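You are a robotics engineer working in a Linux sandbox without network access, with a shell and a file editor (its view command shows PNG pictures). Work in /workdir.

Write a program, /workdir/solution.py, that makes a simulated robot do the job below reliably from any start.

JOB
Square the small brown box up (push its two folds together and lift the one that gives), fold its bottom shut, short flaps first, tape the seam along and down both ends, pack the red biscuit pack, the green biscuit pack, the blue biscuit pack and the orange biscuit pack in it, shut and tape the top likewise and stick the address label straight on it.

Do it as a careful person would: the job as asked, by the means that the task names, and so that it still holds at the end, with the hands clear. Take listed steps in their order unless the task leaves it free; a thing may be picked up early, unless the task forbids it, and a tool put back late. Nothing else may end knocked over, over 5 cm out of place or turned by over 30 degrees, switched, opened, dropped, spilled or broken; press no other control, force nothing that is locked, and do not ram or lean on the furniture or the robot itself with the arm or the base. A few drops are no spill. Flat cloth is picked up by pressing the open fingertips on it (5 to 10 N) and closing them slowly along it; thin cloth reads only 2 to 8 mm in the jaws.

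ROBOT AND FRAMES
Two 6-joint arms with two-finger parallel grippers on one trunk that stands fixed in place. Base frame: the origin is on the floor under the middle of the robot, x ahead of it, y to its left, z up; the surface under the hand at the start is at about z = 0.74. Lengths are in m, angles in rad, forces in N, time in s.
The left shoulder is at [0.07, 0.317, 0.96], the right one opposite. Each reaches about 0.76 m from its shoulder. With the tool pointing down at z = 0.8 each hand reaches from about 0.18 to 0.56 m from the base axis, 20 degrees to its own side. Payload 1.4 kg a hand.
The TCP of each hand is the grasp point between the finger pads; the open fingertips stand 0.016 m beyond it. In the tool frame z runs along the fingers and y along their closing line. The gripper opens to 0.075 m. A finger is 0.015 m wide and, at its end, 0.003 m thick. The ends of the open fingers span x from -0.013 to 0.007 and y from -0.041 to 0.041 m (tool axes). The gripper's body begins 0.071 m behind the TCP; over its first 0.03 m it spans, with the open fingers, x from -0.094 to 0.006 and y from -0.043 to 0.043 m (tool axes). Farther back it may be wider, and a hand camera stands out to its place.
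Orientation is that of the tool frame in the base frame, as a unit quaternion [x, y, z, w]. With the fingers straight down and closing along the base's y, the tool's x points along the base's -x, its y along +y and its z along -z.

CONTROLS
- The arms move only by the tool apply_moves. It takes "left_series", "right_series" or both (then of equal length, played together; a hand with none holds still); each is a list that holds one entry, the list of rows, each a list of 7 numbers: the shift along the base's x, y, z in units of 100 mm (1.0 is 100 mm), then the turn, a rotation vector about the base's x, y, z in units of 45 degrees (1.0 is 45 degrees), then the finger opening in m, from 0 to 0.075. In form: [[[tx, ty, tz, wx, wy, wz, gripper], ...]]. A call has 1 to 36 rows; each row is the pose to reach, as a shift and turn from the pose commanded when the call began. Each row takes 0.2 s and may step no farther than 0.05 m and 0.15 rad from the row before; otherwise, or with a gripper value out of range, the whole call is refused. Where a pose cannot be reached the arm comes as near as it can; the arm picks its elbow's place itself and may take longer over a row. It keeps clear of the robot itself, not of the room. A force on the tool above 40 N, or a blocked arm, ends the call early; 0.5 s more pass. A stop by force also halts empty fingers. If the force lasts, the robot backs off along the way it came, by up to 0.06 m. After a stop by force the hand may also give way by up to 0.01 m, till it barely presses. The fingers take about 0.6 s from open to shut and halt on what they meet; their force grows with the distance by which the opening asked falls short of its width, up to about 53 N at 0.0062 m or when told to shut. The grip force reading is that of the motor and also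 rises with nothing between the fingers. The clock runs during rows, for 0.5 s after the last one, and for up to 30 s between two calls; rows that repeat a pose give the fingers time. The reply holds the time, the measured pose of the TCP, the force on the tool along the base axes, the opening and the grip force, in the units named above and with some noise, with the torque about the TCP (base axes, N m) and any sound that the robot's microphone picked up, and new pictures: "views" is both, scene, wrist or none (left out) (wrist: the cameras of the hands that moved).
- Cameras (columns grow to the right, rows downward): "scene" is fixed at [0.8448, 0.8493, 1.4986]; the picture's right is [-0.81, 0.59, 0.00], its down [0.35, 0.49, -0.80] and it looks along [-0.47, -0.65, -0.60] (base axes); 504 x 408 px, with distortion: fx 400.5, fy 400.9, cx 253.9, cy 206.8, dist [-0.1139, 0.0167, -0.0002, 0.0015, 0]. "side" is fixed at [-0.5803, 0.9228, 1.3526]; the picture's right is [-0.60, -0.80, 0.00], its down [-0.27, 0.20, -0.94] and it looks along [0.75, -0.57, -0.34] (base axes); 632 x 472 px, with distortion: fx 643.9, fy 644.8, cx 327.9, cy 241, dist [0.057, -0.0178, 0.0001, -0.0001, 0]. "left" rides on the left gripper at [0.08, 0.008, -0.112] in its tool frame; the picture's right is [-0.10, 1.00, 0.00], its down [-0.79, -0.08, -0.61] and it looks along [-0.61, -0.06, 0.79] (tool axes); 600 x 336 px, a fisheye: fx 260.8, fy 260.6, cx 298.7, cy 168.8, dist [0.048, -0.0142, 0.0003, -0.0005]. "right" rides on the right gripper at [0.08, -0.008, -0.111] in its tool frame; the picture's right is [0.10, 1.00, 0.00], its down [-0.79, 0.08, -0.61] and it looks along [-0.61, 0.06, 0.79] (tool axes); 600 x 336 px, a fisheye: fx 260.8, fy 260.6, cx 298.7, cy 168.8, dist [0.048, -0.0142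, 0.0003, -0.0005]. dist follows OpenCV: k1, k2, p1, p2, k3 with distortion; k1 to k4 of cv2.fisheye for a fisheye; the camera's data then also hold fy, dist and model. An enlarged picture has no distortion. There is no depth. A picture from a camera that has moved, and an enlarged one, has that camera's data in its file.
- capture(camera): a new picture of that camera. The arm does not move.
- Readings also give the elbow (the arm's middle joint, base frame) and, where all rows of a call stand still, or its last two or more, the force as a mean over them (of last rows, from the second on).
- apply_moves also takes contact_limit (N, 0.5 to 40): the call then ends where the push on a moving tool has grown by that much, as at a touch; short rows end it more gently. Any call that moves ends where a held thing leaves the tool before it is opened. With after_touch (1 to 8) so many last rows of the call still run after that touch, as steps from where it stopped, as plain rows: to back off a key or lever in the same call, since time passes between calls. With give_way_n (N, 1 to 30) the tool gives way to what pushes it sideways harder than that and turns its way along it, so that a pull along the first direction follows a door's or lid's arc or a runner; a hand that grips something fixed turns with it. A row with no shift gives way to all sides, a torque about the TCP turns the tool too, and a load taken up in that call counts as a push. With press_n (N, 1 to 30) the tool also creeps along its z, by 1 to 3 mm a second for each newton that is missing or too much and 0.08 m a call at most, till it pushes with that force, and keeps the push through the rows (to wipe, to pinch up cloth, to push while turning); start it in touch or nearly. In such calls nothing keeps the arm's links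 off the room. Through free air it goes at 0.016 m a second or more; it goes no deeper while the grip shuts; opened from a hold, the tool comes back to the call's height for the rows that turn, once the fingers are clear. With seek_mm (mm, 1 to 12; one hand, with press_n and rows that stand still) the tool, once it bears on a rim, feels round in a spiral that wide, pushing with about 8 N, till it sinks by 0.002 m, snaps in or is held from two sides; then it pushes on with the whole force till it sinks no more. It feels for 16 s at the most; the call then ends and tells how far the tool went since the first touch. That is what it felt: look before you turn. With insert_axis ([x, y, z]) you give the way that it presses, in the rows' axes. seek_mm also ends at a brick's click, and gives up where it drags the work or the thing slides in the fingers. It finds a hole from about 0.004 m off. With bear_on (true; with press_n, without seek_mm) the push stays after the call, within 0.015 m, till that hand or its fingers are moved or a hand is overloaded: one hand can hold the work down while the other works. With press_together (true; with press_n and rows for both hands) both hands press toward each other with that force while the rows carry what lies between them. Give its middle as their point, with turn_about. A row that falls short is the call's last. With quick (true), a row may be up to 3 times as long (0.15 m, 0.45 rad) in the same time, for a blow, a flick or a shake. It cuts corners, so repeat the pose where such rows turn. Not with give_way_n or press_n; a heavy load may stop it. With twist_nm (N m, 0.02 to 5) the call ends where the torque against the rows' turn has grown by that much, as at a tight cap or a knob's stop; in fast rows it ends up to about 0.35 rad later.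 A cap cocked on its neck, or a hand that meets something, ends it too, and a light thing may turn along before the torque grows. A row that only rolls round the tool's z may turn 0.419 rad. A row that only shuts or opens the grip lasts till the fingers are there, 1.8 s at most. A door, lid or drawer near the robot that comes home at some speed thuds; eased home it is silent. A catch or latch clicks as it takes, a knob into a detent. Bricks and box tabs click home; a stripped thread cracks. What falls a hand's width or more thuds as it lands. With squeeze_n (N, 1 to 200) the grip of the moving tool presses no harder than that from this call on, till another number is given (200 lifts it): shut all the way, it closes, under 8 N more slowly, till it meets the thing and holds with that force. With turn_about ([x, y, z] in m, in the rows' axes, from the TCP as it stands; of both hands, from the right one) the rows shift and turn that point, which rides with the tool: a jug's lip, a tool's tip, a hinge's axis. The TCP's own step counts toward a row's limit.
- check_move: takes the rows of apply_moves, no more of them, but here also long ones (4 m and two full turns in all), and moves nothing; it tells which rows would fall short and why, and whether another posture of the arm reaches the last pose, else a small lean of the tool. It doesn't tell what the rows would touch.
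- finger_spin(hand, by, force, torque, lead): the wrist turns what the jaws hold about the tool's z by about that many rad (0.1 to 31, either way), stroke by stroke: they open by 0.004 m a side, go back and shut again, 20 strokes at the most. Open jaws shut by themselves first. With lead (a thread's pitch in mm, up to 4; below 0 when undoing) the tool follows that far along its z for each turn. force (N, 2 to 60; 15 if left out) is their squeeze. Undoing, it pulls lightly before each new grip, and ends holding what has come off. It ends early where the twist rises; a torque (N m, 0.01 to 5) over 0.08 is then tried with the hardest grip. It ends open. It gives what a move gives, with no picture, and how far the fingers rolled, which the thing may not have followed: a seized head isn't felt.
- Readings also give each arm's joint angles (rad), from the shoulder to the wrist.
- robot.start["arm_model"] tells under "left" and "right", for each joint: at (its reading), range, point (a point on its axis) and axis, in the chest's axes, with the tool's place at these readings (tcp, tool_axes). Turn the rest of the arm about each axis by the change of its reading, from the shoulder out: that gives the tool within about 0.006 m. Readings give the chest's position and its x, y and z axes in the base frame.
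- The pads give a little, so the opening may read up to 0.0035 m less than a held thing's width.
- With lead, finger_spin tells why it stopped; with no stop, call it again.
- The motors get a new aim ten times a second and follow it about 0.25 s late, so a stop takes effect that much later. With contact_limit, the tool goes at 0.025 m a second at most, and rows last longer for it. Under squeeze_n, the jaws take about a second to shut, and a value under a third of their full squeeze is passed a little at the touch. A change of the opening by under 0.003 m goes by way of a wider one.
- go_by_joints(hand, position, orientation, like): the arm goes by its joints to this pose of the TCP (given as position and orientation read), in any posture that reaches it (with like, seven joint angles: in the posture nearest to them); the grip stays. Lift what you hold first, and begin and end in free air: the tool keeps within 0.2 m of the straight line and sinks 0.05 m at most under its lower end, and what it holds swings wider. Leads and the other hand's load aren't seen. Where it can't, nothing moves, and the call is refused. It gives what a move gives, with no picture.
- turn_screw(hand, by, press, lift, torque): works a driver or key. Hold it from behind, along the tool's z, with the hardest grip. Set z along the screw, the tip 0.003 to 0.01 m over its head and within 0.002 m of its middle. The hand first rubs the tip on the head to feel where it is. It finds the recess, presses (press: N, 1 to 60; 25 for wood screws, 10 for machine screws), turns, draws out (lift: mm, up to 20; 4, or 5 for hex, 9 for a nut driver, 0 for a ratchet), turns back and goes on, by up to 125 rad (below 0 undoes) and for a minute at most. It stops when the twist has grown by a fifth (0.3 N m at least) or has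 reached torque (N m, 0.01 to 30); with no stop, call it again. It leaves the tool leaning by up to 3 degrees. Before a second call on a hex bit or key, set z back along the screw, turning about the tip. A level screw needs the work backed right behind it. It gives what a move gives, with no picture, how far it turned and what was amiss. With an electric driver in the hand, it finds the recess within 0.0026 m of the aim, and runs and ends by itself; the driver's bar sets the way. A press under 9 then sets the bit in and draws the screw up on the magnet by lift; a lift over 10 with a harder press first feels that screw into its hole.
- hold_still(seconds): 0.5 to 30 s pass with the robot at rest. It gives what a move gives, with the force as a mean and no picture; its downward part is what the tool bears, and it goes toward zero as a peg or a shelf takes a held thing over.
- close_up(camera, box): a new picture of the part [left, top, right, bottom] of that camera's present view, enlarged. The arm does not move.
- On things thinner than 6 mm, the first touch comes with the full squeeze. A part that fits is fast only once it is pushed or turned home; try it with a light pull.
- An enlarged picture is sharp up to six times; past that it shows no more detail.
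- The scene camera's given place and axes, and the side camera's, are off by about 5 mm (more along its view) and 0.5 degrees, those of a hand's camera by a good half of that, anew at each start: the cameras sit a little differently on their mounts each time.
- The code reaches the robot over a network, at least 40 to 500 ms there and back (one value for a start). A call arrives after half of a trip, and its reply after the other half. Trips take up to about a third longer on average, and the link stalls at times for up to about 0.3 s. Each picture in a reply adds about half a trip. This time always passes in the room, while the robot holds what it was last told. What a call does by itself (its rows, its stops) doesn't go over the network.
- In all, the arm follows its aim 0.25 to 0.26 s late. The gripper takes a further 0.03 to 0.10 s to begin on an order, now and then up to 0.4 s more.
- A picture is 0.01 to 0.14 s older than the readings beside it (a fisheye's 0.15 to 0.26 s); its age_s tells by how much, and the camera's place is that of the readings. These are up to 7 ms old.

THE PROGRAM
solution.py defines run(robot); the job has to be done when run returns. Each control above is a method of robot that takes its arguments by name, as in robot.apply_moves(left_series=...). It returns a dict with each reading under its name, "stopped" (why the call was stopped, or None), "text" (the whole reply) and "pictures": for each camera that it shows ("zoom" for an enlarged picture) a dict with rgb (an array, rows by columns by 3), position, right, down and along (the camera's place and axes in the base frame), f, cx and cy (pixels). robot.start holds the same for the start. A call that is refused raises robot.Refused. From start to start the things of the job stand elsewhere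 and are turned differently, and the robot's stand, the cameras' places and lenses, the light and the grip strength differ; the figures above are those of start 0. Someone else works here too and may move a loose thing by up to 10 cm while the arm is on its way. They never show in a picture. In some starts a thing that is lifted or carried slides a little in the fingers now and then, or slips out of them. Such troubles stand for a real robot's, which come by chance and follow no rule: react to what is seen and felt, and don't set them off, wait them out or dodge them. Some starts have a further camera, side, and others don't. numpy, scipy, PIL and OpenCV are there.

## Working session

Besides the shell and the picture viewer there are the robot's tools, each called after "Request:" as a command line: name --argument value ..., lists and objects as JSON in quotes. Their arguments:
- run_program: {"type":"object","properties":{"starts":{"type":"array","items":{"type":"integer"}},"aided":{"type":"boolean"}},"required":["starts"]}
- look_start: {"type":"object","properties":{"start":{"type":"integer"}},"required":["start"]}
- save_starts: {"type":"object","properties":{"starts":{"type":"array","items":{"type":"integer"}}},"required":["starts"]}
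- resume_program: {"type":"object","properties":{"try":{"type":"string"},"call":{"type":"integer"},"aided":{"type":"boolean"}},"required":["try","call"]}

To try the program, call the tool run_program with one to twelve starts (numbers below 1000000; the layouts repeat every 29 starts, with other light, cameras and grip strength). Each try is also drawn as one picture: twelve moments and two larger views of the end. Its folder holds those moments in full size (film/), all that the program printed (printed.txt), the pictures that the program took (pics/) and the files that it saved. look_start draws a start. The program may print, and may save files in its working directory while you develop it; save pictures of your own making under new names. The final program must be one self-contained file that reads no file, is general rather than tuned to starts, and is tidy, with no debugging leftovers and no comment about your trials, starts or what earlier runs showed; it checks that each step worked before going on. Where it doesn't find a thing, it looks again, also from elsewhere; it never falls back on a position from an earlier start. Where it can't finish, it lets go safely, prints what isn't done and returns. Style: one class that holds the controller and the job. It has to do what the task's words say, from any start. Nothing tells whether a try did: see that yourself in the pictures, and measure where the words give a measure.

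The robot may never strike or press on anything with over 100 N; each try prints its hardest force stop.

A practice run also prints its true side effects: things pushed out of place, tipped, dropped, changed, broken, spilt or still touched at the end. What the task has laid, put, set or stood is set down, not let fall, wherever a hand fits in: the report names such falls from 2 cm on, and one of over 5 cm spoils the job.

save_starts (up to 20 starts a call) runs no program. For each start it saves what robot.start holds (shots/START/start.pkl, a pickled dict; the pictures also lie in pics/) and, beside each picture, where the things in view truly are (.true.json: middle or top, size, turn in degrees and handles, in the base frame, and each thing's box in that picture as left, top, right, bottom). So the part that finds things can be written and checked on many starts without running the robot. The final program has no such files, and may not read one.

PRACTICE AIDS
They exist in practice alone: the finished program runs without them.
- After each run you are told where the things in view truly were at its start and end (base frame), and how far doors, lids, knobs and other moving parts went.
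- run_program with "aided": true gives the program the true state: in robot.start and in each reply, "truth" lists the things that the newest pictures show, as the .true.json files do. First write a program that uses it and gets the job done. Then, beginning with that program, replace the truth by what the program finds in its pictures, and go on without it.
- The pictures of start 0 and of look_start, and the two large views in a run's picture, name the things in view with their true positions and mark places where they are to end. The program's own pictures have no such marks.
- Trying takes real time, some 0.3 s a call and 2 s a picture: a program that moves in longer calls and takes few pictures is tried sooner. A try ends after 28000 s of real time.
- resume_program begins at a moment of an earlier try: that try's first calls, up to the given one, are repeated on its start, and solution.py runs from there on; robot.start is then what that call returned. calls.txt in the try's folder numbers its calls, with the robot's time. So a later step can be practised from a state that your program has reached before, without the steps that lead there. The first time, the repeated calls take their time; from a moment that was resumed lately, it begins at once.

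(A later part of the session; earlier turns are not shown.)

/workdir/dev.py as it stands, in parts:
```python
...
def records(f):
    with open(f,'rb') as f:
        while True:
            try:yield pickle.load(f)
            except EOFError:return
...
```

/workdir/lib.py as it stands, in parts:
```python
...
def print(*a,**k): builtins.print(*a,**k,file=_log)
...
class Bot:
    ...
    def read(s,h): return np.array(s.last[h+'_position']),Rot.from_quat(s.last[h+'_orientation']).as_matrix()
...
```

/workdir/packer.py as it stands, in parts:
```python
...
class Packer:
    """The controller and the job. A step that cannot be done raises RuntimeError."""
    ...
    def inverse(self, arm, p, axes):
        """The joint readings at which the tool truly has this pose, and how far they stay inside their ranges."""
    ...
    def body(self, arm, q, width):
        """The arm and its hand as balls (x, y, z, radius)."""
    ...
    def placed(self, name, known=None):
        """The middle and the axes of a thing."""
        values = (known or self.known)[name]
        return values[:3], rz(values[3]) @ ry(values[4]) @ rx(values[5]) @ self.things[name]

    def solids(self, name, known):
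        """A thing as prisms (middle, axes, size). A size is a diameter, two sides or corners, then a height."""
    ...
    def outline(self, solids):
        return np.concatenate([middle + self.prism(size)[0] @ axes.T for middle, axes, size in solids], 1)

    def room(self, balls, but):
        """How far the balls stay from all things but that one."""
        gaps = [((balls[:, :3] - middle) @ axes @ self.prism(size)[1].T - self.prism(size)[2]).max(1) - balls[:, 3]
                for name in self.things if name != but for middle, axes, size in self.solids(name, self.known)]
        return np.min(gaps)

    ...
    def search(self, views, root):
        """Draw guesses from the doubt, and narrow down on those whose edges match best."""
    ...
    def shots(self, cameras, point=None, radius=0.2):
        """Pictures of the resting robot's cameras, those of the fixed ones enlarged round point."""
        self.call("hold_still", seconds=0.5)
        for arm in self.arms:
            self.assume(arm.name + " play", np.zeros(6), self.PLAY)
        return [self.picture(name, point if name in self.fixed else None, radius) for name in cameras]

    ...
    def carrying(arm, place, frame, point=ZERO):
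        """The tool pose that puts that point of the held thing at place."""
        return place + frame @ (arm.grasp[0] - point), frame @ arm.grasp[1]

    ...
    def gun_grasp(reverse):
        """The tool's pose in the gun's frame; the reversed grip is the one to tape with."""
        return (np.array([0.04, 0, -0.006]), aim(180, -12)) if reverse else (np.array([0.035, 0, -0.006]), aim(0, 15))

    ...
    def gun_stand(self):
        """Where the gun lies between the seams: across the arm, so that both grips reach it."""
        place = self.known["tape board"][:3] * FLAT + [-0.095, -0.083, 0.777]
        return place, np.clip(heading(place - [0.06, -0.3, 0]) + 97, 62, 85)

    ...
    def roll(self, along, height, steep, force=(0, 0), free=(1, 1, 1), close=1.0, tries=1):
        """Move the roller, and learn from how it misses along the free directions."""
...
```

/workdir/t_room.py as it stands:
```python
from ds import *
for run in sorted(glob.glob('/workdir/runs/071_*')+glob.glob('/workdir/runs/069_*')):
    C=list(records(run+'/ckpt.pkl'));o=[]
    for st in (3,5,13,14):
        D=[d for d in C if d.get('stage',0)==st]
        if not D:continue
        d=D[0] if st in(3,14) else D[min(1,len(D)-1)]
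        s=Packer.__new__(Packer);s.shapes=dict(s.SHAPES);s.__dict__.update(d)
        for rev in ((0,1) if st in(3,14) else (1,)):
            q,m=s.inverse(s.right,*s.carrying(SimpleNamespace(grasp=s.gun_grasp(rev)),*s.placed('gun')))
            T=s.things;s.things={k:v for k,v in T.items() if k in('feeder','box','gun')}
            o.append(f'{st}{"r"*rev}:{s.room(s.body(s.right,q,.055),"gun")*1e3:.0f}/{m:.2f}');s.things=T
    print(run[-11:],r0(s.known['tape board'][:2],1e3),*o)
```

```bash
cd /workdir && cat > /tmp/a.py <<'E'
import re,glob,numpy as np
for d in sorted(glob.glob('runs/071*')+glob.glob('runs/069*')):
    try:L=[l for l in open(d+'/roll.txt')]
    except OSError:continue
    R=[re.search(r'want (\S+) (\S+) s(\d+) F\((.*?)\) got \[(.*?)\] miss \[(.*?)\]',l) for l in L]
    R=[(int(m.group(1)),int(m.group(2)),eval(m.group(4)),[int(v) for v in m.group(5).split()],[int(v) for v in m.group(6).split()]) for m in R]
    top=[r[0]-r[3][0] for r in R if r[2][1]<-2];wall=[r[1]-r[3][1] for r in R if abs(r[2][0])>2];side=[r[3][2] for r in R if any(r[2])]
    print(d[5:],'top',min(top or [0]),max(top or [0]),'wall',min(wall),max(wall),'side',min(side),max(side),'miss',np.abs([r[4] for r in R]).max(0))
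E
python3 /tmp/a.py; grep -n -A14 "want -35" runs/071_start18/roll.txt | tail -16; grep -A30 "^== 1 " runs/071_start15/log.txt | cut -c1-150 | head -40
```

```text
069_start29 top -6 4 wall -3 3 side -5 3 miss [14 10 10]
069_start30 top -4 5 wall -5 3 side -8 4 miss [12  8 12]
069_start31 top -4 8 wall -4 4 side -4 3 miss [12 11  9]
069_start32 top -1 7 wall -4 3 side -4 3 miss [12 10 11]
069_start33 top -6 5 wall -5 2 side -4 3 miss [14 11 10]
069_start34 top -3 8 wall -3 2 side -4 2 miss [14 10 11]
069_start35 top -3 5 wall -5 2 side -6 4 miss [12 10 11]
069_start36 top -4 4 wall -5 2 side -5 3 miss [11  8 11]
069_start37 top -4 6 wall -6 2 side -5 4 miss [12 10  8]
069_start38 top -6 3 wall -3 3 side -6 3 miss [10 12  9]
069_start39 top -10 8 wall -6 4 side -10 5 miss [12 13 13]
069_start40 top -4 4 wall -5 2 side -4 3 miss [12  8 10]
071_start12 top -3 5 wall -5 5 side -4 3 miss [11 12 10]
071_start14 top -5 5 wall -7 4 side -5 4 miss [13 14 11]
071_start15 top -4 7 wall -5 4 side -5 5 miss [14 10 12]
071_start16 top -6 5 wall -5 3 side -6 5 miss [15 11  9]
071_start17 top -4 4 wall -3 3 side -4 3 miss [10 10  9]
071_start18 top -4 44 wall -7 4 side -48 3 miss [126  14 114]
071_start60 top -4 7 wall 0 4 side -5 4 miss [14 12  9]
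071_start62 top -3 5 wall -3 3 side -4 3 miss [13  9 11]
071_start63 top -3 7 wall -4 2 side -5 5 miss [14 10 10]
071_start65 top 2 42 wall -2 2 side -43 2 miss [100   9  94]
071_start67 top -3 5 wall -3 3 side -4 3 miss [11 10 11]
--
34:[488] want -35 -39 s87 F(0, 0) got [-37 -38 2] miss [-1 8 3] 
35-[489] want -14 -40 s87 F(0, 0) got [-11 -41 -2] miss [-1 8 5] 
36-[490] want -12 -40 s87 F(1.5, 0) got [-5 -42 -0] miss [-1 9 5] 
37-[491] want -5 -36 s87 F(6, 0) got [1 -37 -1] miss [-1 10 5] ['heard: rip']
38-[492] want -5 -26 s87 F(6, 0) got [1 -24 2] miss [-1 9 4] ['heard: rip']
39-[493] want -5 -16 s87 F(6, 0) got [1 -16 0] miss [-1 9 4] 
40-[494] want -5 -6 s87 F(6, 0) got [2 -10 -0] miss [-1 12 4] ['heard: rip']
41-[495] want -5 -2 s87 F(0, 0) got [-4 -0 -0] miss [-1 11 4] 
42-[496] want -9 24 s87 F(0, 0) got [-8 24 2] miss [-1 11 3] 
43-[497] want 19 24 s85 F(0, 0) got [18 27 0] miss [-0 9 3] 
44-[498] want 20 16 s85 F(0, 0) got [11 16 8] miss [6 9 -2] ['heard: rip']
45-[499] want 21 14 s85 F(0, -1.5) got [9 17 3] miss [15 9 -4] 
46-[500] want 30 17 s85 F(0, -6.5) got [7 10 -8] miss [32 9 1] 
47-[501] want 45 17 s85 F(0, -6.5) got [9 11 -8] miss [57 9 7] 
48-[502] want 47 17 s85 F(0, -8) got [3 7 -5] miss [57 9 10] 
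== 1 square the box up call 53 t=146
  [58] find box slr 0.86 1s at [492 267 746] ypr [85 -0 0] rack -87 up [-0 -0 -0 0] | err [4 -8 0] yaw -0.5 th 2 Bb=0 Bt=0 Fb=0 Ft=0 Lb=0 Lt=0 Rb=-0 R
  [67] find box slr 0.00 (best 0.55) 4s at [369 140 746] ypr [35 0 0] rack -88 up [0 0 0 0] | err [-81 -33 -0] yaw -47.6 th 2 Bb=0 Bt=0 Fb=0 Ft=0 Lb=0
  [72] find box lrss 0.00 (best 0.48) 4s at [369 140 746] ypr [35 0 0] rack -88 up [0 0 0 0] | err [-81 -33 -0] yaw -47.6 th 2 Bb=0 Bt=0 Fb=0 Ft=0 Lb=
  [83] find box sslr 0.00 (best 0.51) 6s at [369 140 746] ypr [35 0 0] rack -88 up [0 0 0 0] | err [-81 -33 -0] yaw -47.7 th 2 Bt=0 Fb=0 Ft=0 Lb=0 Lt=
RETRY [83] cannot find the box square:886 slide:873 come_to:106 come_to:697
  [95] find box sslr 0.00 (best 0.52) 7s at [369 140 746] ypr [35 0 0] rack -88 up [0 0 0 0] | err [-81 -33 -0] yaw -47.7 th 2 Bt=0 Fb=0 Ft=0 Lb=0 Lt=
  [95] find box sslr 0.00 (best 0.38) 6s at [369 140 817] ypr [35 0 0] rack -12 up [0 0 0 0] | err [-81 -33 70] yaw -47.7 th 2 Bt=0 Fb=0 Ft=0 Lb=0 Lt=
RETRY [95] cannot find the box has_become:800 review:795
  [107] find box sslr 0.00 (best 0.51) 7s at [369 140 746] ypr [35 0 0] rack -88 up [0 0 0 0] | err [-81 -33 -0] yaw -47.7 th 2 Bt=0 Fb=0 Ft=0 Lb=0 Lt
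  [107] find box sslr 0.00 (best 0.40) 7s at [369 140 817] ypr [35 0 0] rack -12 up [0 0 0 0] | err [-81 -33 70] yaw -47.7 th 2 Bt=0 Fb=0 Ft=0 Lb=0 Lt
RETRY [107] cannot find the box has_become:800 review:795
  [119] find box sslr 0.76 8s at [451 164 746] ypr [82 0 0] rack -88 up [-0 -0 -0 -0] | err [1 -9 -1] yaw -0.5 th 2 Bt=0 Fb=0 Ft=0 Lb=0 Lt=0
  [119] find box sslr 0.00 (best 0.41) 7s at [369 140 817] ypr [35 0 0] rack -12 up [0 0 0 0] | err [-81 -33 70] yaw -47.7 th 2 Bt=0 Fb=0 Ft=0 Lb=0 Lt
  [124] find box slr 0.88 1s at [451 165 746] ypr [82 0 0] rack -87 up [-0 -0 -0 -0] | err [1 -9 -0] yaw -0.5 th 2 Bb=0 Bt=0 Fb=0 Ft=0 Lb=0 Lt=0 Rb=-0
  [133] find box slr 0.91 1s at [371 131 746] ypr [37 0 0] rack -88 up [0 -0 -0 0] | err [1 -9 -0] yaw -0.5 th 2 Bb=0 Bt=0 Fb=0 Ft=-0 Lb=0 Lt=0 Rt=-0
  [142] find box slr 0.87 1s at [376 78 746] ypr [-8 -0 0] rack -88 up [0 -0 0 0] | err [1 -7 -0] yaw -0.4 th 2 Bb=0 Bt=0 Fb=0 Ft=0 Lb=0 Lt=0 Rt=-0
  [151] find box slr 0.90 1s at [370 85 746] ypr [0 -0 0] rack -88 up [0 0 0 0] | err [-0 -7 -0] yaw -0.3 th 2 Bb=0 Bt=0 Fb=0 Ft=0 Lb=0 Lt=0 Rt=0
  [161] find box slr 0.86 1s at [370 99 765] ypr [2 0 -2] rack -89 up [0 0 0 -0] | err [-1 -6 5] yaw -0.3 th 2 Bb=0 Bt=0 Fb=0 Ft=0 Lb=0 Lt=0 Rb=0 Rt=0
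  [166] find box slr 0.80 1s at [370 102 767] ypr [2 0 1] rack -79 up [-0 0 0 -0] | err [-1 -4 7] yaw -0.4 th 12 Bb=0 Bt=0 Lb=0 Lt=0 Rb=0 Rt=0
  [177] find box slr 0.83 1s at [368 105 818] ypr [1 0 0] rack -5 up [-1 -0 0 -0] | err [-0 -5 -0] yaw -0.8 th 85 Bb=0 Bt=0 Lb=0 Lt=1 Rb=0 Rt=0
== 2 stand it on end call 177 t=410
  [182] find box slr 0.91 1s at [367 104 818] ypr [1 0 0] rack -5 up [-1 -1 0 -0] | err [-0 -6 -0] yaw -0.9 th 85 Bb=0 Bt=0 Lb=0 Lt=1 Rb=0 Rt=0
  [191] find box slr 0.87 1s at [431 29 864] ypr [-1 0 0] rack 3 up [2 -0 -1 -0] | err [1 -7 0] yaw -0.4 th 94 Bb=0 Lb=0 Lt=1 Rb=0 Rt=0
== 3 lay the tape gun ready call 191 t=440
  [195] find gun sr 0.73 2s at [367 -263 777] ypr [8 -0 -0] | err [-6.1 -9.3 0.2] c [100.6 27.0 -0.5]
  [202] find gun rs 0.73 1s at [365 -394 810] ypr [1 -0 -2] | err [-5.5 -10.6 2.1] c [104.7 15.1 -0.4]
  [209] find gun sr 0.75 2s at [370 -398 777] ypr [80 0 -0] | err [-4.6 -11.8 -0.1] c [105.7 15.5 0.1]
== 4 fold the short bottom flaps call 209 t=476
  [214] find box slr 0.83 1s at [430 29 864] ypr [-1 0 -0] rack 4 up [1 -0 -0 -0] | err [0 -7 0] yaw -0.4 th 94 Bb=0 Fb=0 Lb=0 Lt=1 Rb=0 Rt=0
  [222] find box slr 0.78 1s at [430 29 864] ypr [-1 0 -0] rack 1 up [-1 64 0 64] | err [1 -8 -0] yaw -0.5 th 91 Bb=0 Fb=0 Lb=64 Lt=1 Rb=64 Rt=0
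```

```bash
cd /workdir && cat show.py; ls runs/071_start12 runs/071_start12/film; grep -n "seam\|^==" runs/071_start12/log.txt | cut -c1-120; python3 - <<'E'
from dev import *
R=list(records('runs/071_start12/shots.pkl'))
print(sorted(R[-1][1].keys()))
print([(r[0]['n'],r[0]['name']) for r in R if 255<r[0]['n']<300])
E
```

```text
"""show.py run n [n..] : overlay of finds at those call numbers (or raw shots with r-prefix)"""
import sys
from ds import *
run=glob.glob(f'/workdir/runs/{sys.argv[1]}*')[0];args=sys.argv[2:]
cols=int(os.environ.get('C',3));w=int(os.environ.get('W',520))
S={a['n']:a for a,T in records(run+'/shots.pkl')};F=list(records(run+'/finds.pkl')) if os.path.exists(run+'/finds.pkl') else []
d=list(records(run+'/ckpt.pkl'))[-1];s=Packer.__new__(Packer);s.shapes=dict(s.SHAPES);s.__dict__.update(d);ims=[]
for a in args:
    if a[0]=='r':ims.append(unpack_shot(S[int(a[1:])])['rgb']);continue
    if a=='end':ims+=[unpack_shot(S[k])['rgb'] for k in sorted(S)[-len(s.fixed):]];continue
    f=[f for f in F if f['n']==int(a)][-1];s.known,s.things,s.slots=f['known'],f['things'],f['slots']
    ims+=[overlay(s,unpack_shot(S[k]),[f['name']],2) for k in f['shots']]
mont(ims,min(cols,len(ims)),w)
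runs/071_start12:
calls.txt
ckpt.pkl
film
film.png
finds.pkl
log.txt
moves.txt
pics
printed.txt
roll.txt
shots.pkl
solution.py

runs/071_start12/film:
00_0s.png
01_42s.png
02_83s.png
03_123s.png
04_176s.png
05_249s.png
06_387s.png
07_540s.png
08_711s.png
09_834s.png
10_977s.png
11_1089s.png
2:== 0 find the things call 0 t=0
22:== 1 square the box up call 44 t=90
28:== 2 stand it on end call 84 t=150
31:== 3 lay the tape gun ready call 98 t=171
35:== 4 fold the short bottom flaps call 116 t=199
38:== 5 shut and tape the bottom call 129 t=223
47:  -- tape_seam call 181
66:  seam True taped True rrrrrrrrrrrrs
67:== 6 lay the box down call 251 t=458
71:== 7 set it upright call 273 t=496
74:== 8 pack the red pack call 288 t=521
82:== 9 pack the green pack call 325 t=582
89:== 10 pack the blue pack call 352 t=628
95:== 11 pack the orange pack call 376 t=669
101:== 12 fold the short top flaps call 400 t=711
104:== 13 shut and tape the top call 413 t=734
115:  -- tape_seam call 475
134:  seam True taped True rrrrrrrrrrrrrs
135:== 14 put the tape gun back call 545 t=974
139:== 15 turn the box for the label call 563 t=1001
141:== 16 stick the label on call 571 t=1014
145:== 17 press the label on call 593 t=1060
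146:== end call 608 t=1089
['address label', 'blue biscuit pack', 'green biscuit pack', 'orange biscuit pack', 'red biscuit pack', 'small brown box', 'small brown box back bottom flap', 'small brown box back top flap', 'small brown box back wall', 'small brown box front bottom flap', 'small brown box front top flap', 'small brown box inside', 'small brown box left bottom flap', 'small brown box left top flap', 'small brown box left wall', 'small brown box right top flap']
[(257, 'scene'), (258, 'left'), (259, 'right'), (262, 'scene'), (263, 'left'), (264, 'right'), (271, 'scene'), (272, 'left'), (273, 'right'), (276, 'scene'), (277, 'left'), (278, 'right'), (285, 'scene'), (286, 'left'), (287, 'right'), (291, 'left'), (294, 'left')]
```

```bash
cd /workdir && python3 - <<'E'
from dev import *
R=list(records('runs/071_start16/shots.pkl'))
print([(r[0]['n'],r[0]['name']) for r in R][-24:])
E
python3 show.py 071_start12 r262 r263 r264 r276 r277 r278
```

```text
[(532, 'scene'), (533, 'right'), (537, 'scene'), (538, 'left'), (539, 'right'), (542, 'scene'), (543, 'side'), (544, 'left'), (545, 'right'), (549, 'scene'), (550, 'right'), (556, 'right'), (557, 'scene'), (563, 'scene'), (564, 'right'), (570, 'scene'), (571, 'left'), (572, 'right'), (577, 'right'), (585, 'scene'), (586, 'left'), (592, 'scene'), (593, 'left'), (594, 'right')]
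```

View /workdir/pics/a.png

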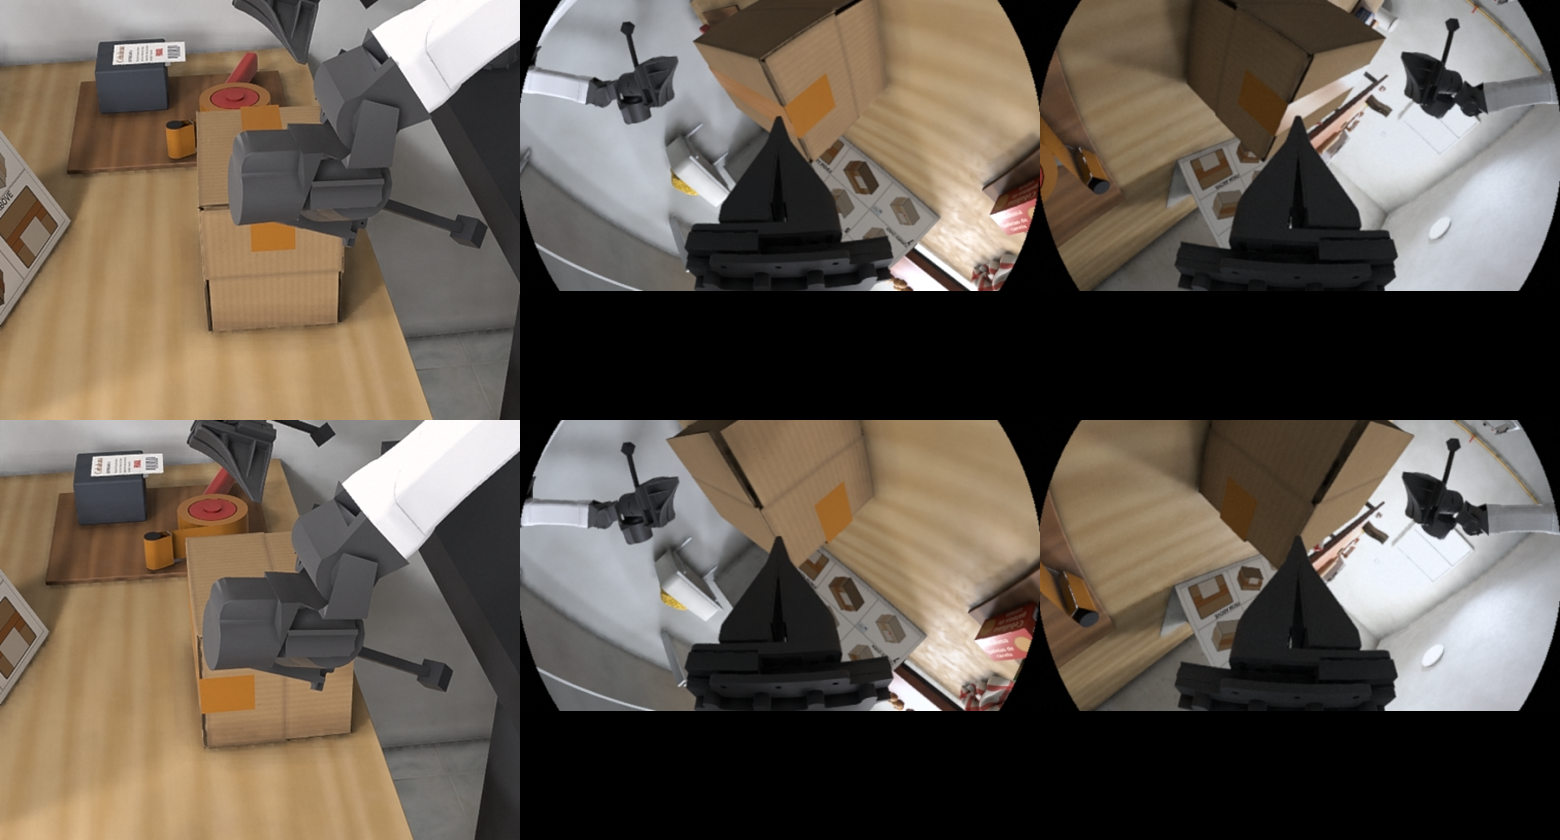

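```bash
cd /workdir && grep -E "^\[(5[4-9]|6[0-7]|12[0-9]|13[0-3])\]" runs/071_start15/moves.txt | cut -c1-200; for r in runs/071_start* runs/069_start*; do grep -m1 "find box" $r/log.txt | cut -c1-70; done; grep -h "blocked" runs/069*/log.txt runs/071*/log.txt | cut -c1-160
```

```text
[54] come_to:695 L [461 379 853] e[-0 -0 1] 0° w0 F[-8 -3 -1] R [463 149 852] e[1 -3 0] 17° w0 F[-5 -6 -1] m-0.09
[59] drag:862 L [448 351 802] e[-5 0 -5] 1° w0 F[6 4 -2] R [450 114 770] e[-80 -70 -37] 14° w0 F[-1 0 2] m-0.09
[60] drag:863 L [450 351 770] e[-2 0 11] 1° w0 F[0 2 8] R [453 119 757] e[-78 -65 -2] 16° w0 F[-4 -5 11] m-0.09
[61] drag:864 L [401 222 770] e[-7 -2 10] 1° w0 F[3 3 2] R [333 51 759] e[3 -6 -0] 1° w0 F[7 2 2]
[62] drag:865 L [412 221 819] e[4 -3 1] 1° w0 F[0 -0 -2] R [334 59 818] e[4 2 1] 1° w0 F[-1 -0 -2]
[63] come_to:695 L [338 253 850] e[-1 -2 -1] 1° w0 F[5 -0 0] R [339 29 852] e[0 2 1] 1° w0 F[-6 -4 0]
[120] come_to:695 L [419 278 851] e[-2 -0 -0] 1° w0 F[-7 -2 -1] R [421 52 853] e[-0 2 2] 1° w0 F[-8 -6 -1]
[125] drag:862 L [409 249 803] e[-3 1 -4] 1° w0 F[8 1 -2] R [491 82 819] e[1 1 11] 20° w0 F[5 4 1] m-0.09
[126] drag:863 L [406 250 769] e[-6 2 9] 1° w0 F[-2 2 10] R [490 82 770] e[1 1 11] 18° w0 F[-2 -2 5] m-0.09
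[127] drag:864 L [401 222 769] e[-4 -2 10] 2° w0 F[-7 4 6] R [331 57 770] e[3 1 11] 1° w0 F[6 0 5]
[128] drag:865 L [411 223 819] e[5 -1 1] 1° w0 F[-0 -1 -1] R [330 61 819] e[2 4 2] 1° w0 F[-1 -0 -2]
[129] come_to:695 L [337 253 851] e[-0 -2 -1] 0° w0 F[6 -1 -0] R [336 25 852] e[-1 -1 1] 0° w0 F[-6 -5 -1]
  [6] find box s 0.87 4s at [464 40 746] ypr [2 0 0] rack -88 up [-0 -
  [6] find box s 0.95 4s at [411 -14 746] ypr [-69 -0 0] rack -88 up [
  [6] find box s 0.79 4s at [460 20 746] ypr [-28 -0 0] rack -88 up [-
  [6] find box s 0.00 (best 0.49) 4s at [470 60 746] ypr [0 0 0] rack 
  [6] find box s 0.81 4s at [490 34 746] ypr [85 0 0] rack -88 up [-0 
  [6] find box s 0.87 4s at [525 -21 746] ypr [-7 0 0] rack -88 up [-0
  [6] find box s 0.81 4s at [456 129 746] ypr [0 -0 0] rack -88 up [0 
  [6] find box s 0.89 4s at [515 80 746] ypr [14 -0 0] rack -88 up [0 
  [6] find box s 0.84 4s at [457 125 746] ypr [-8 -0 -0] rack -88 up [
  [6] find box s 0.89 4s at [481 -4 746] ypr [0 -0 0] rack -88 up [0 -
  [6] find box s 0.80 4s at [465 76 746] ypr [-30 0 0] rack -88 up [-0
  [6] find box s 0.85 4s at [460 -15 746] ypr [-28 -0 0] rack -88 up [
  [6] find box s 0.94 4s at [461 132 746] ypr [-91 0 0] rack -88 up [-
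  [6] find box s 0.83 4s at [446 -20 746] ypr [-0 0 0] rack -88 up [-0
  [6] find box s 0.92 4s at [526 70 746] ypr [13 -0 0] rack -88 up [0 
  [6] find box s 0.86 5s at [419 66 746] ypr [-1 -0 0] rack -88 up [0 
  [6] find box s 0.89 4s at [451 118 746] ypr [-8 -0 0] rack -88 up [-
  [6] find box s 0.91 4s at [481 -0 746] ypr [0 -0 0] rack -88 up [-0 
  [6] find box s 0.87 4s at [520 108 746] ypr [17 -0 0] rack -88 up [-
  [6] find box s 0.92 4s at [445 60 746] ypr [-30 -0 -0] rack -88 up [
  [6] find box s 0.88 4s at [521 -4 746] ypr [-6 -0 -0] rack -88 up [-
  [6] find box s 0.92 4s at [464 -6 746] ypr [-28 0 0] rack -88 up [-0
  [6] find box s 0.90 4s at [436 39 746] ypr [10 -0 -0] rack -88 up [-
  [6] find box s 0.80 4s at [501 16 746] ypr [76 0 -0] rack -88 up [0 
  [88] TEXT ['stopped in row 2 (right hand): the arm was blocked (hand on something outside); the commanded pose is now the measured one']
RETRY [88] stopped in row 2 (right hand): the arm was blocked (hand on something  square:903 move:83 move:303
  [69] TEXT ['stopped in row 3 (right hand): the arm was blocked (hand on something outside); the commanded pose is now the measured one']
RETRY [69] stopped in row 3 (right hand): the arm was blocked (hand on something  square:903 move:83 move:303
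  [106] TEXT ['stopped in row 3 (right hand): the arm was blocked (hand on something outside); the commanded pose is now the measured one']
RETRY [106] stopped in row 3 (right hand): the arm was blocked (hand on something  square:903 move:83 move:303
```

```bash
cd /workdir && for r in runs/071_start* runs/069_start*; do python3 - $r <<'E'
import sys,re
L=open(sys.argv[1]+'/log.txt').read().split('\n');o=[];last=[]
for l in L:
    m=re.search(r'find box \w+ [\d.]+ \d+s at \[(\d+) (-?\d+) \d+\] ypr \[(-?\d+)',l)
    if l.startswith('=='):last=[]
    if m:last.append('%s,%s,%s'%m.groups())
    if '-- fetch_gun' in l and last:o.append(' '.join(last[-4:]));last=[]
print(sys.argv[1][9:],' | '.join(o[:3]))
E
done
```

```text
start12 403,28,28 434,9,58 434,14,61 433,15,61 | 429,-0,56 440,10,59 441,13,61 441,12,61
start13 
start14 405,25,29 434,6,59 439,16,65 439,16,65 | 428,-3,56 440,6,59 440,8,61 440,7,61
start15 405,25,28 435,10,60 436,19,65 437,19,65 | 433,5,56 439,12,59 440,14,59 441,12,59
start16 405,-44,28 433,-58,57 435,-48,61 435,-49,61 | 400,-49,27 429,-66,57 430,-66,58 430,-65,58
start17 407,-14,28 434,-26,57 438,-20,62 438,-21,62 | 429,-37,56 441,-23,60 440,-23,61 440,-23,61
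start18 404,45,28 433,25,59 433,34,63 432,32,64 | 422,29,52 441,33,61 442,43,64 443,43,64
start60 406,25,28 435,6,59 440,17,64 439,18,63 | 407,71,54 410,69,54 412,78,55 412,75,54 | 412,77,55 436,35,68 434,28,59 434,28,58
start62 407,45,28 437,31,61 437,35,63 436,32,63 | 424,31,52 441,37,62 441,47,65 441,45,64 | 441,47,64 440,47,64 441,46,64 440,49,65
start63 402,25,28 433,8,59 434,18,63 433,17,63 | 429,-3,56 440,9,59 441,13,62 442,13,61 | 434,18,62 434,18,62 434,18,61 434,17,61
start65 405,25,28 430,7,58 430,14,61 430,13,61
start67 406,22,29 436,7,58 438,11,61 437,9,61 | 429,-3,56 441,10,59 441,13,61 440,11,61
start29 402,27,28 432,10,58 429,19,61 429,17,62 | 431,-1,56 440,8,59 439,10,60 439,10,60
start30 405,25,28 434,14,58 431,21,61 431,21,62 | 429,-1,56 440,12,60 439,15,60 438,15,60
start31 404,25,28 435,9,58 436,18,62 436,17,62 | 429,-2,55 443,12,60 442,13,61 444,13,61
start32 406,26,29 434,7,58 434,13,61 436,11,61 | 430,2,55 438,9,59 439,15,61 439,13,61
start33 405,40,28 435,26,60 439,37,65 438,37,65 | 424,26,53 439,32,61 437,41,64 437,43,63
start34 405,26,28 434,8,58 433,14,61 432,11,61 | 430,-1,56 441,13,60 442,15,61 441,14,61
start35 407,23,29 435,7,58 441,17,63 440,17,63 | 430,2,55 438,8,59 436,9,58 437,7,58
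start36 404,24,28 435,13,58 435,21,62 434,20,62 | 428,0,55 440,11,60 439,16,62 438,15,61
start37 404,25,28 436,16,59 436,25,63 435,24,63 | 429,7,55 439,12,58 438,18,60 438,19,59
start38 406,22,28 436,8,57 440,11,60 439,10,60 | 431,-2,56 440,12,60 440,15,61 440,15,61
start39 404,22,28 435,11,57 434,18,61 432,17,60 | 434,6,56 438,13,59 437,16,62 439,21,62
start40 407,25,28 437,6,57 439,10,60 437,6,59 | 430,-4,55 442,11,60 443,11,61 442,8,61
```

```bash
cd /workdir && python3 t_room.py | cut -c1-150; grep -n "RETRY\|find gun\|feeder\|tape board" runs/071_start62/log.txt | cut -c1-170 | tail -22
```

```text
069_start29 [439 -364] 3:35/0.83 3r:51/-0.87 5r:30/0.79 13r:37/0.76 14:19/0.47 14r:38/0.76
069_start30 [453 -407] 3:35/0.85 3r:52/-0.84 5r:25/0.71 13r:28/0.70 14:8/0.49 14r:28/0.71
069_start31 [517 -310] 3:35/1.08 3r:51/-0.88 5r:29/0.74 13r:29/0.71 14:27/0.46 14r:27/0.72
069_start32 [457 -351] 3:34/0.88 3r:50/-1.04 5r:26/0.70 13r:28/0.72
069_start33 [490 -267] 3:36/1.15 3r:52/-0.87 5r:34/0.68 13r:34/0.66 14:29/0.56 14r:34/0.65
069_start34 [503 -354] 3:34/1.13 3r:50/-1.04 5r:26/0.68 13r:27/0.72 14:20/0.48 14r:31/0.70
069_start35 [477 -302] 3:34/1.00 3r:51/-1.09 5r:33/0.76 13r:36/0.75 14:31/0.44 14r:40/0.77
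069_start36 [435 -309] 3:36/0.86 3r:53/-1.04 5r:30/0.79 13r:34/0.77 14:22/0.47 14r:33/0.77
069_start37 [471 -362] 3:31/1.05 3r:48/-0.95 5r:37/0.73 13r:37/0.70 14:23/0.49 14r:39/0.71
069_start38 [514 -451] 3:35/1.16 3r:52/-0.61 5r:30/0.76 13r:30/0.76 14:7/0.37 14r:29/0.75
069_start39 [455 -362] 3:35/0.97 3r:52/-1.00 5r:30/0.68 13r:31/0.64 14:16/0.56 14r:33/0.65
069_start40 [519 -454] 3:34/1.08 3r:51/-0.58 5r:35/0.70 13r:36/0.69 14:11/0.46 14r:37/0.70
071_start12 [518 -396] 3:32/1.12 3r:48/-0.86 5r:27/0.70 13r:33/0.68 14:16/0.46 14r:28/0.70
071_start13 [518 -396]
071_start14 [521 -405] 3:33/1.05 3r:50/-0.99 5r:20/0.72 13r:23/0.73 14:11/0.43 14r:21/0.73
071_start15 [467 -315] 3:36/0.96 3r:52/-1.11 5r:34/0.70 13r:36/0.69 14:25/0.55 14r:37/0.66
071_start16 [453 -409] 3:35/0.95 3r:52/-0.75 5r:30/0.72 13r:37/0.71 14:8/0.49 14r:31/0.70
071_start17 [561 -412] 3:36/1.05 3r:52/-0.88 5r:21/0.70 13r:23/0.73 14:11/0.36 14r:23/0.71
071_start18 [469 -261] 3:35/1.04 3r:52/-0.86 5r:32/0.70 13r:36/0.66
071_start60 [510 -304] 3:34/1.09 3r:50/-0.88 5r:26/0.75
071_start62 [495 -262] 3:35/1.14 3r:52/-0.86 5r:25/0.66 13r:34/0.65
071_start63 [503 -357] 3:34/1.14 3r:51/-1.06 5r:31/0.71 13r:27/0.73 14:13/0.50 14r:24/0.68
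071_start65 [458 -295] 3:34/0.85 3r:51/-1.05 5r:33/0.84
071_start67 [510 -458] 3:35/1.16 3r:52/-0.59 5r:31/0.75 13r:28/0.73 14:7/0.41 14r:30/0.75
47:  [183] find gun rs 0.00 (best 0.54) 1s at [394 -340 815] ypr [0 0 0] | err [3.4 -3.8 39.6] c [96.3 22.5 -36.6]
48:  [187] find gun rss 0.68 1s at [392 -340 776] ypr [-1 -2 1] | err [2.4 -3.7 0.6] c [97.4 19.5 0.3]
49:  [194] find gun sr 0.66 2s at [405 -348 777] ypr [84 -0 -0] | err [3.6 -5.4 0.0] c [98.7 21.9 -0.0]
59:  [246] find gun sr 0.66 2s at [404 -350 777] ypr [84 0 -0] | err [2.9 -6.8 0.0] c [100.1 21.2 -0.0]
60:  [252] find gun rs 0.68 1s at [404 -351 880] ypr [2 1 -2] | err [7.4 -6.1 2.5] c [100.1 21.4 0.7]
61:  [257] find gun rs 0.75 1s at [479 -195 1136] ypr [1 3 1] | err [1.5 -2.3 3.9] c [97.0 14.7 0.4]
63:  [263] find gun lrs 0.72 1s at [610 -56 1158] ypr [0 1 -0] | err [1.7 -3.3 3.1] c [95.9 15.0 -0.2]
79:  [308] find gun rs 0.00 (best 0.48) 0s at [399 -345 877] ypr [0 0 0] | err [4.2 -8.0 5.3] c [101.5 23.0 -7.2]
80:  [312] find gun rss 0.62 1s at [402 -342 872] ypr [2 -1 -2] | err [7.3 -5.2 0.3] c [98.9 24.2 1.2]
81:  [319] find gun sr 0.70 2s at [396 -345 777] ypr [83 -0 0] | err [3.6 -6.2 0.0] c [98.3 22.1 -0.0]
109:RETRY [439] stopped in row 4 (left hand): the held thing left the tool; the comman pack:1489 grab_pack:1422 go:307 move:83
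134:  [557] find gun sr 0.72 2s at [395 -346 777] ypr [83 0 -0] | err [3.9 -5.9 -0.0] c [99.1 21.3 0.1]
135:  [563] find gun rs 0.56 1s at [394 -346 880] ypr [1 2 -2] | err [8.6 -6.4 1.9] c [99.5 23.6 0.3]
137:RETRY [564] stopped in row 14 (right hand): the held thing left the tool; the comm fetch_gun:130 fetch_gun:1242 swing:317 go:307
138:  [573] find gun sslr 0.79 42s at [486 -358 777] ypr [83 0 -1]
141:RETRY [574] stopped in row 12 (right hand): the force on the tool passed its limit fetch_gun:130 fetch_gun:1238 turn_gun:1226 shift_gun:1212
144:RETRY [579] stopped in row 12 (right hand): the force on the tool passed its limit fetch_gun:130 fetch_gun:1238 turn_gun:1226 shift_gun:1212
146:  [587] find gun sr 0.57 2s at [487 -360 777] ypr [83 0 -1] | err [6.1 -7.2 0.3] c [100.0 24.3 0.3]
147:RETRY [589] missed the gun fetch_gun:130 fetch_gun:1238 turn_gun:1226 shift_gun:1212
148:RETRY [589] giving up after four tries seal:1363 attempt:1620
159:  [620] find gun sr 0.61 2s at [500 -358 777] ypr [88 0 -1] | err [18.4 -5.4 0.3] c [99.5 28.6 0.3]
160:RETRY [622] missed the gun fetch_gun:130 fetch_gun:1238 turn_gun:1226 shift_gun:1212
```

```bash
cd /workdir && cat > /tmp/a.py <<'E'
from ds import *
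run='/workdir/runs/071_start62'
C=list(records(run+'/ckpt.pkl'));print([(d['n'],d.get('stage')) for d in C][-12:])
d=[d for d in C if d['n']==574][0]
s=Packer.__new__(Packer);s.shapes=dict(s.SHAPES);s.__dict__.update(d)
import matplotlib;matplotlib.use('Agg');import matplotlib.pyplot as P
P.figure(figsize=(8,7))
for n in ('gun','feeder','tape board','box'):
    p=s.outline(s.solids(n,s.known))[0];P.plot(p[:,0],p[:,1],'.',ms=2)
print(s.gun_stand(),s.known['gun'],s.known['feeder'])
for rev in(0,1):
    q,m=s.inverse(s.right,*s.carrying(SimpleNamespace(grasp=s.gun_grasp(rev)),*s.placed('gun')))
    print(rev,m,s.room(s.body(s.right,q,.055),'gun'))
P.plot(*s.gun_stand()[0][:2],'rx');P.plot(.06,-.3,'ko');P.axis('equal');P.savefig('/workdir/pics/a.png',dpi=80)
E
PYTHONPATH=. python3 /tmp/a.py
```

```text
Traceback (most recent call last):
  File "/tmp/a.py", line 1, in <module>
    from ds import *
  File "/workdir/ds.py", line 1, in <module>
    from dev import *
  File "/workdir/dev.py", line 4, in <module>
    import numpy as np,cv2
ModuleNotFoundError: No module named 'cv2'
```

View /workdir/pics/a.png

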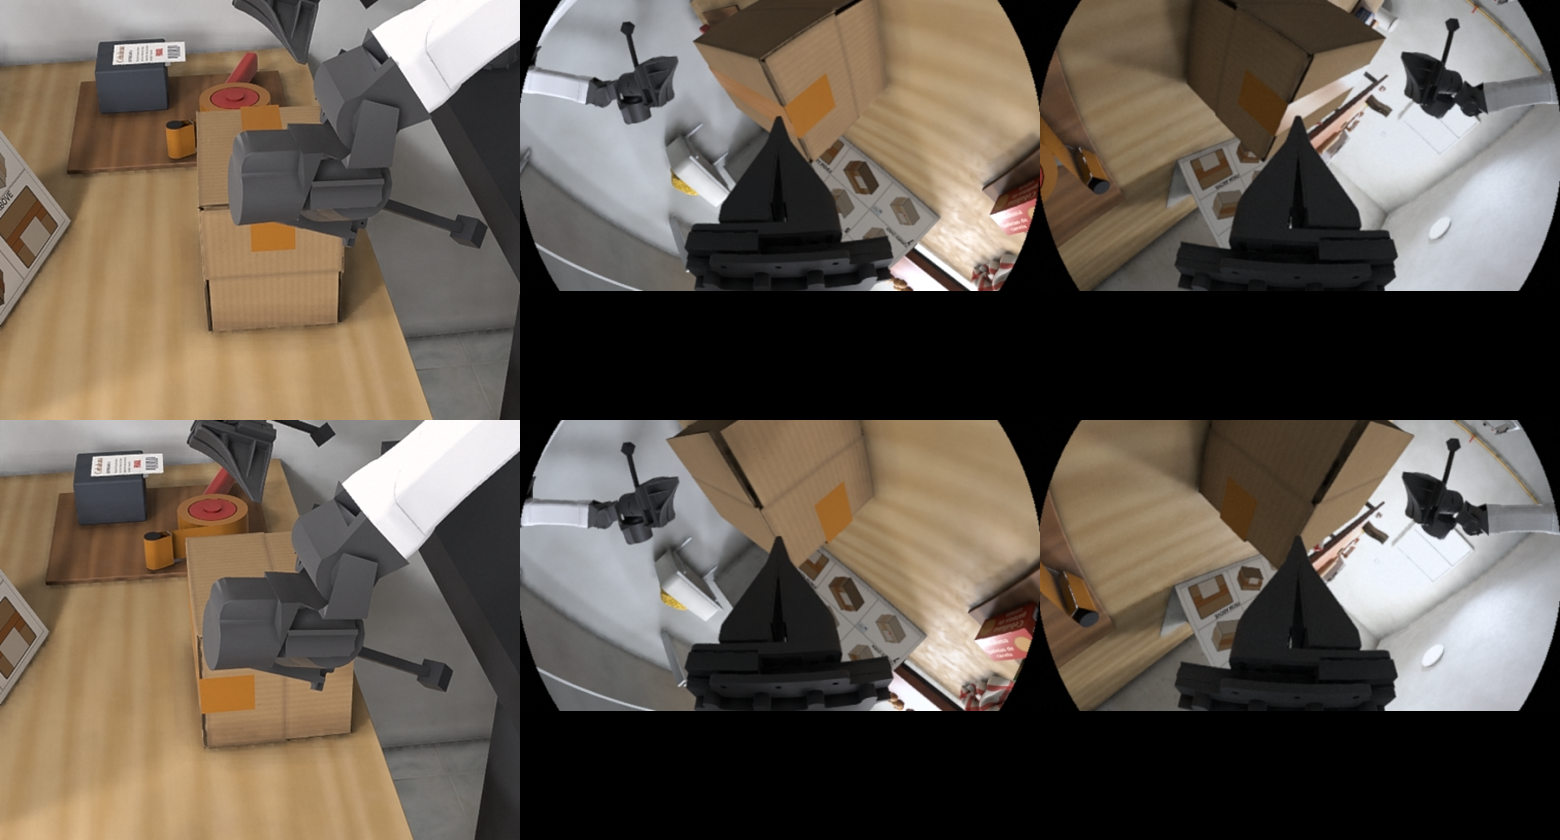

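```bash
cd /workdir && PYTHONPATH=.:$PYTHONPATH python3 /tmp/a.py
```

```text
[(553, 13), (564, 13), (573, 13), (574, 13), (578, 13), (579, 13), (583, 13), (589, 13), (589, 13), (616, 13), (622, 13), (622, 13)]Traceback (most recent call last):
  File "/tmp/a.py", line 6, in <module>
    import matplotlib;matplotlib.use('Agg');import matplotlib.pyplot as P
    ^^^^^^^^^^^^^^^^^
ModuleNotFoundError: No module named 'matplotlib'
```

```bash
cd /workdir && cat > /tmp/a.py <<'E'
from ds import *
run='/workdir/runs/071_start62'
C=list(records(run+'/ckpt.pkl'))
d=[d for d in C if d['n']==574][0]
s=Packer.__new__(Packer);s.shapes=dict(s.SHAPES);s.__dict__.update(d)
im=np.full((600,600,3),255,np.uint8)
def pt(p,c,r=1):cv2.circle(im,(int((p[0]-.1)*900),int((.15-p[1])*900)),r,c,-1)
for n,c in (('gun',(0,0,255)),('feeder',(255,0,0)),('tape board',(0,128,0)),('box',(0,90,160))):
    for p in s.outline(s.solids(n,s.known))[0]:pt(p,c)
print(s.gun_stand(),s.known['gun'],s.known['feeder'])
for rev in(0,1):
    q,m=s.inverse(s.right,*s.carrying(SimpleNamespace(grasp=s.gun_grasp(rev)),*s.placed('gun')))
    print(rev,m,s.room(s.body(s.right,q,.055),'gun'))
pt(s.gun_stand()[0],(0,0,0),4);cv2.imwrite('/workdir/pics/a.png',im)
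E
PYTHONPATH=.:$PYTHONPATH python3 /tmp/a.py
```

```text
(array([ 0.401, -0.345,  0.777]), np.float64(85.0)) [ 0.486 -0.358  0.777 83.453  0.235 -0.608] [ 0.539 -0.344  0.823 -1.298 -0.175 -0.063]
0 0.5383843652684153 -0.01908819613359039
1 0.6227573914838991 -0.018121242159357974
```

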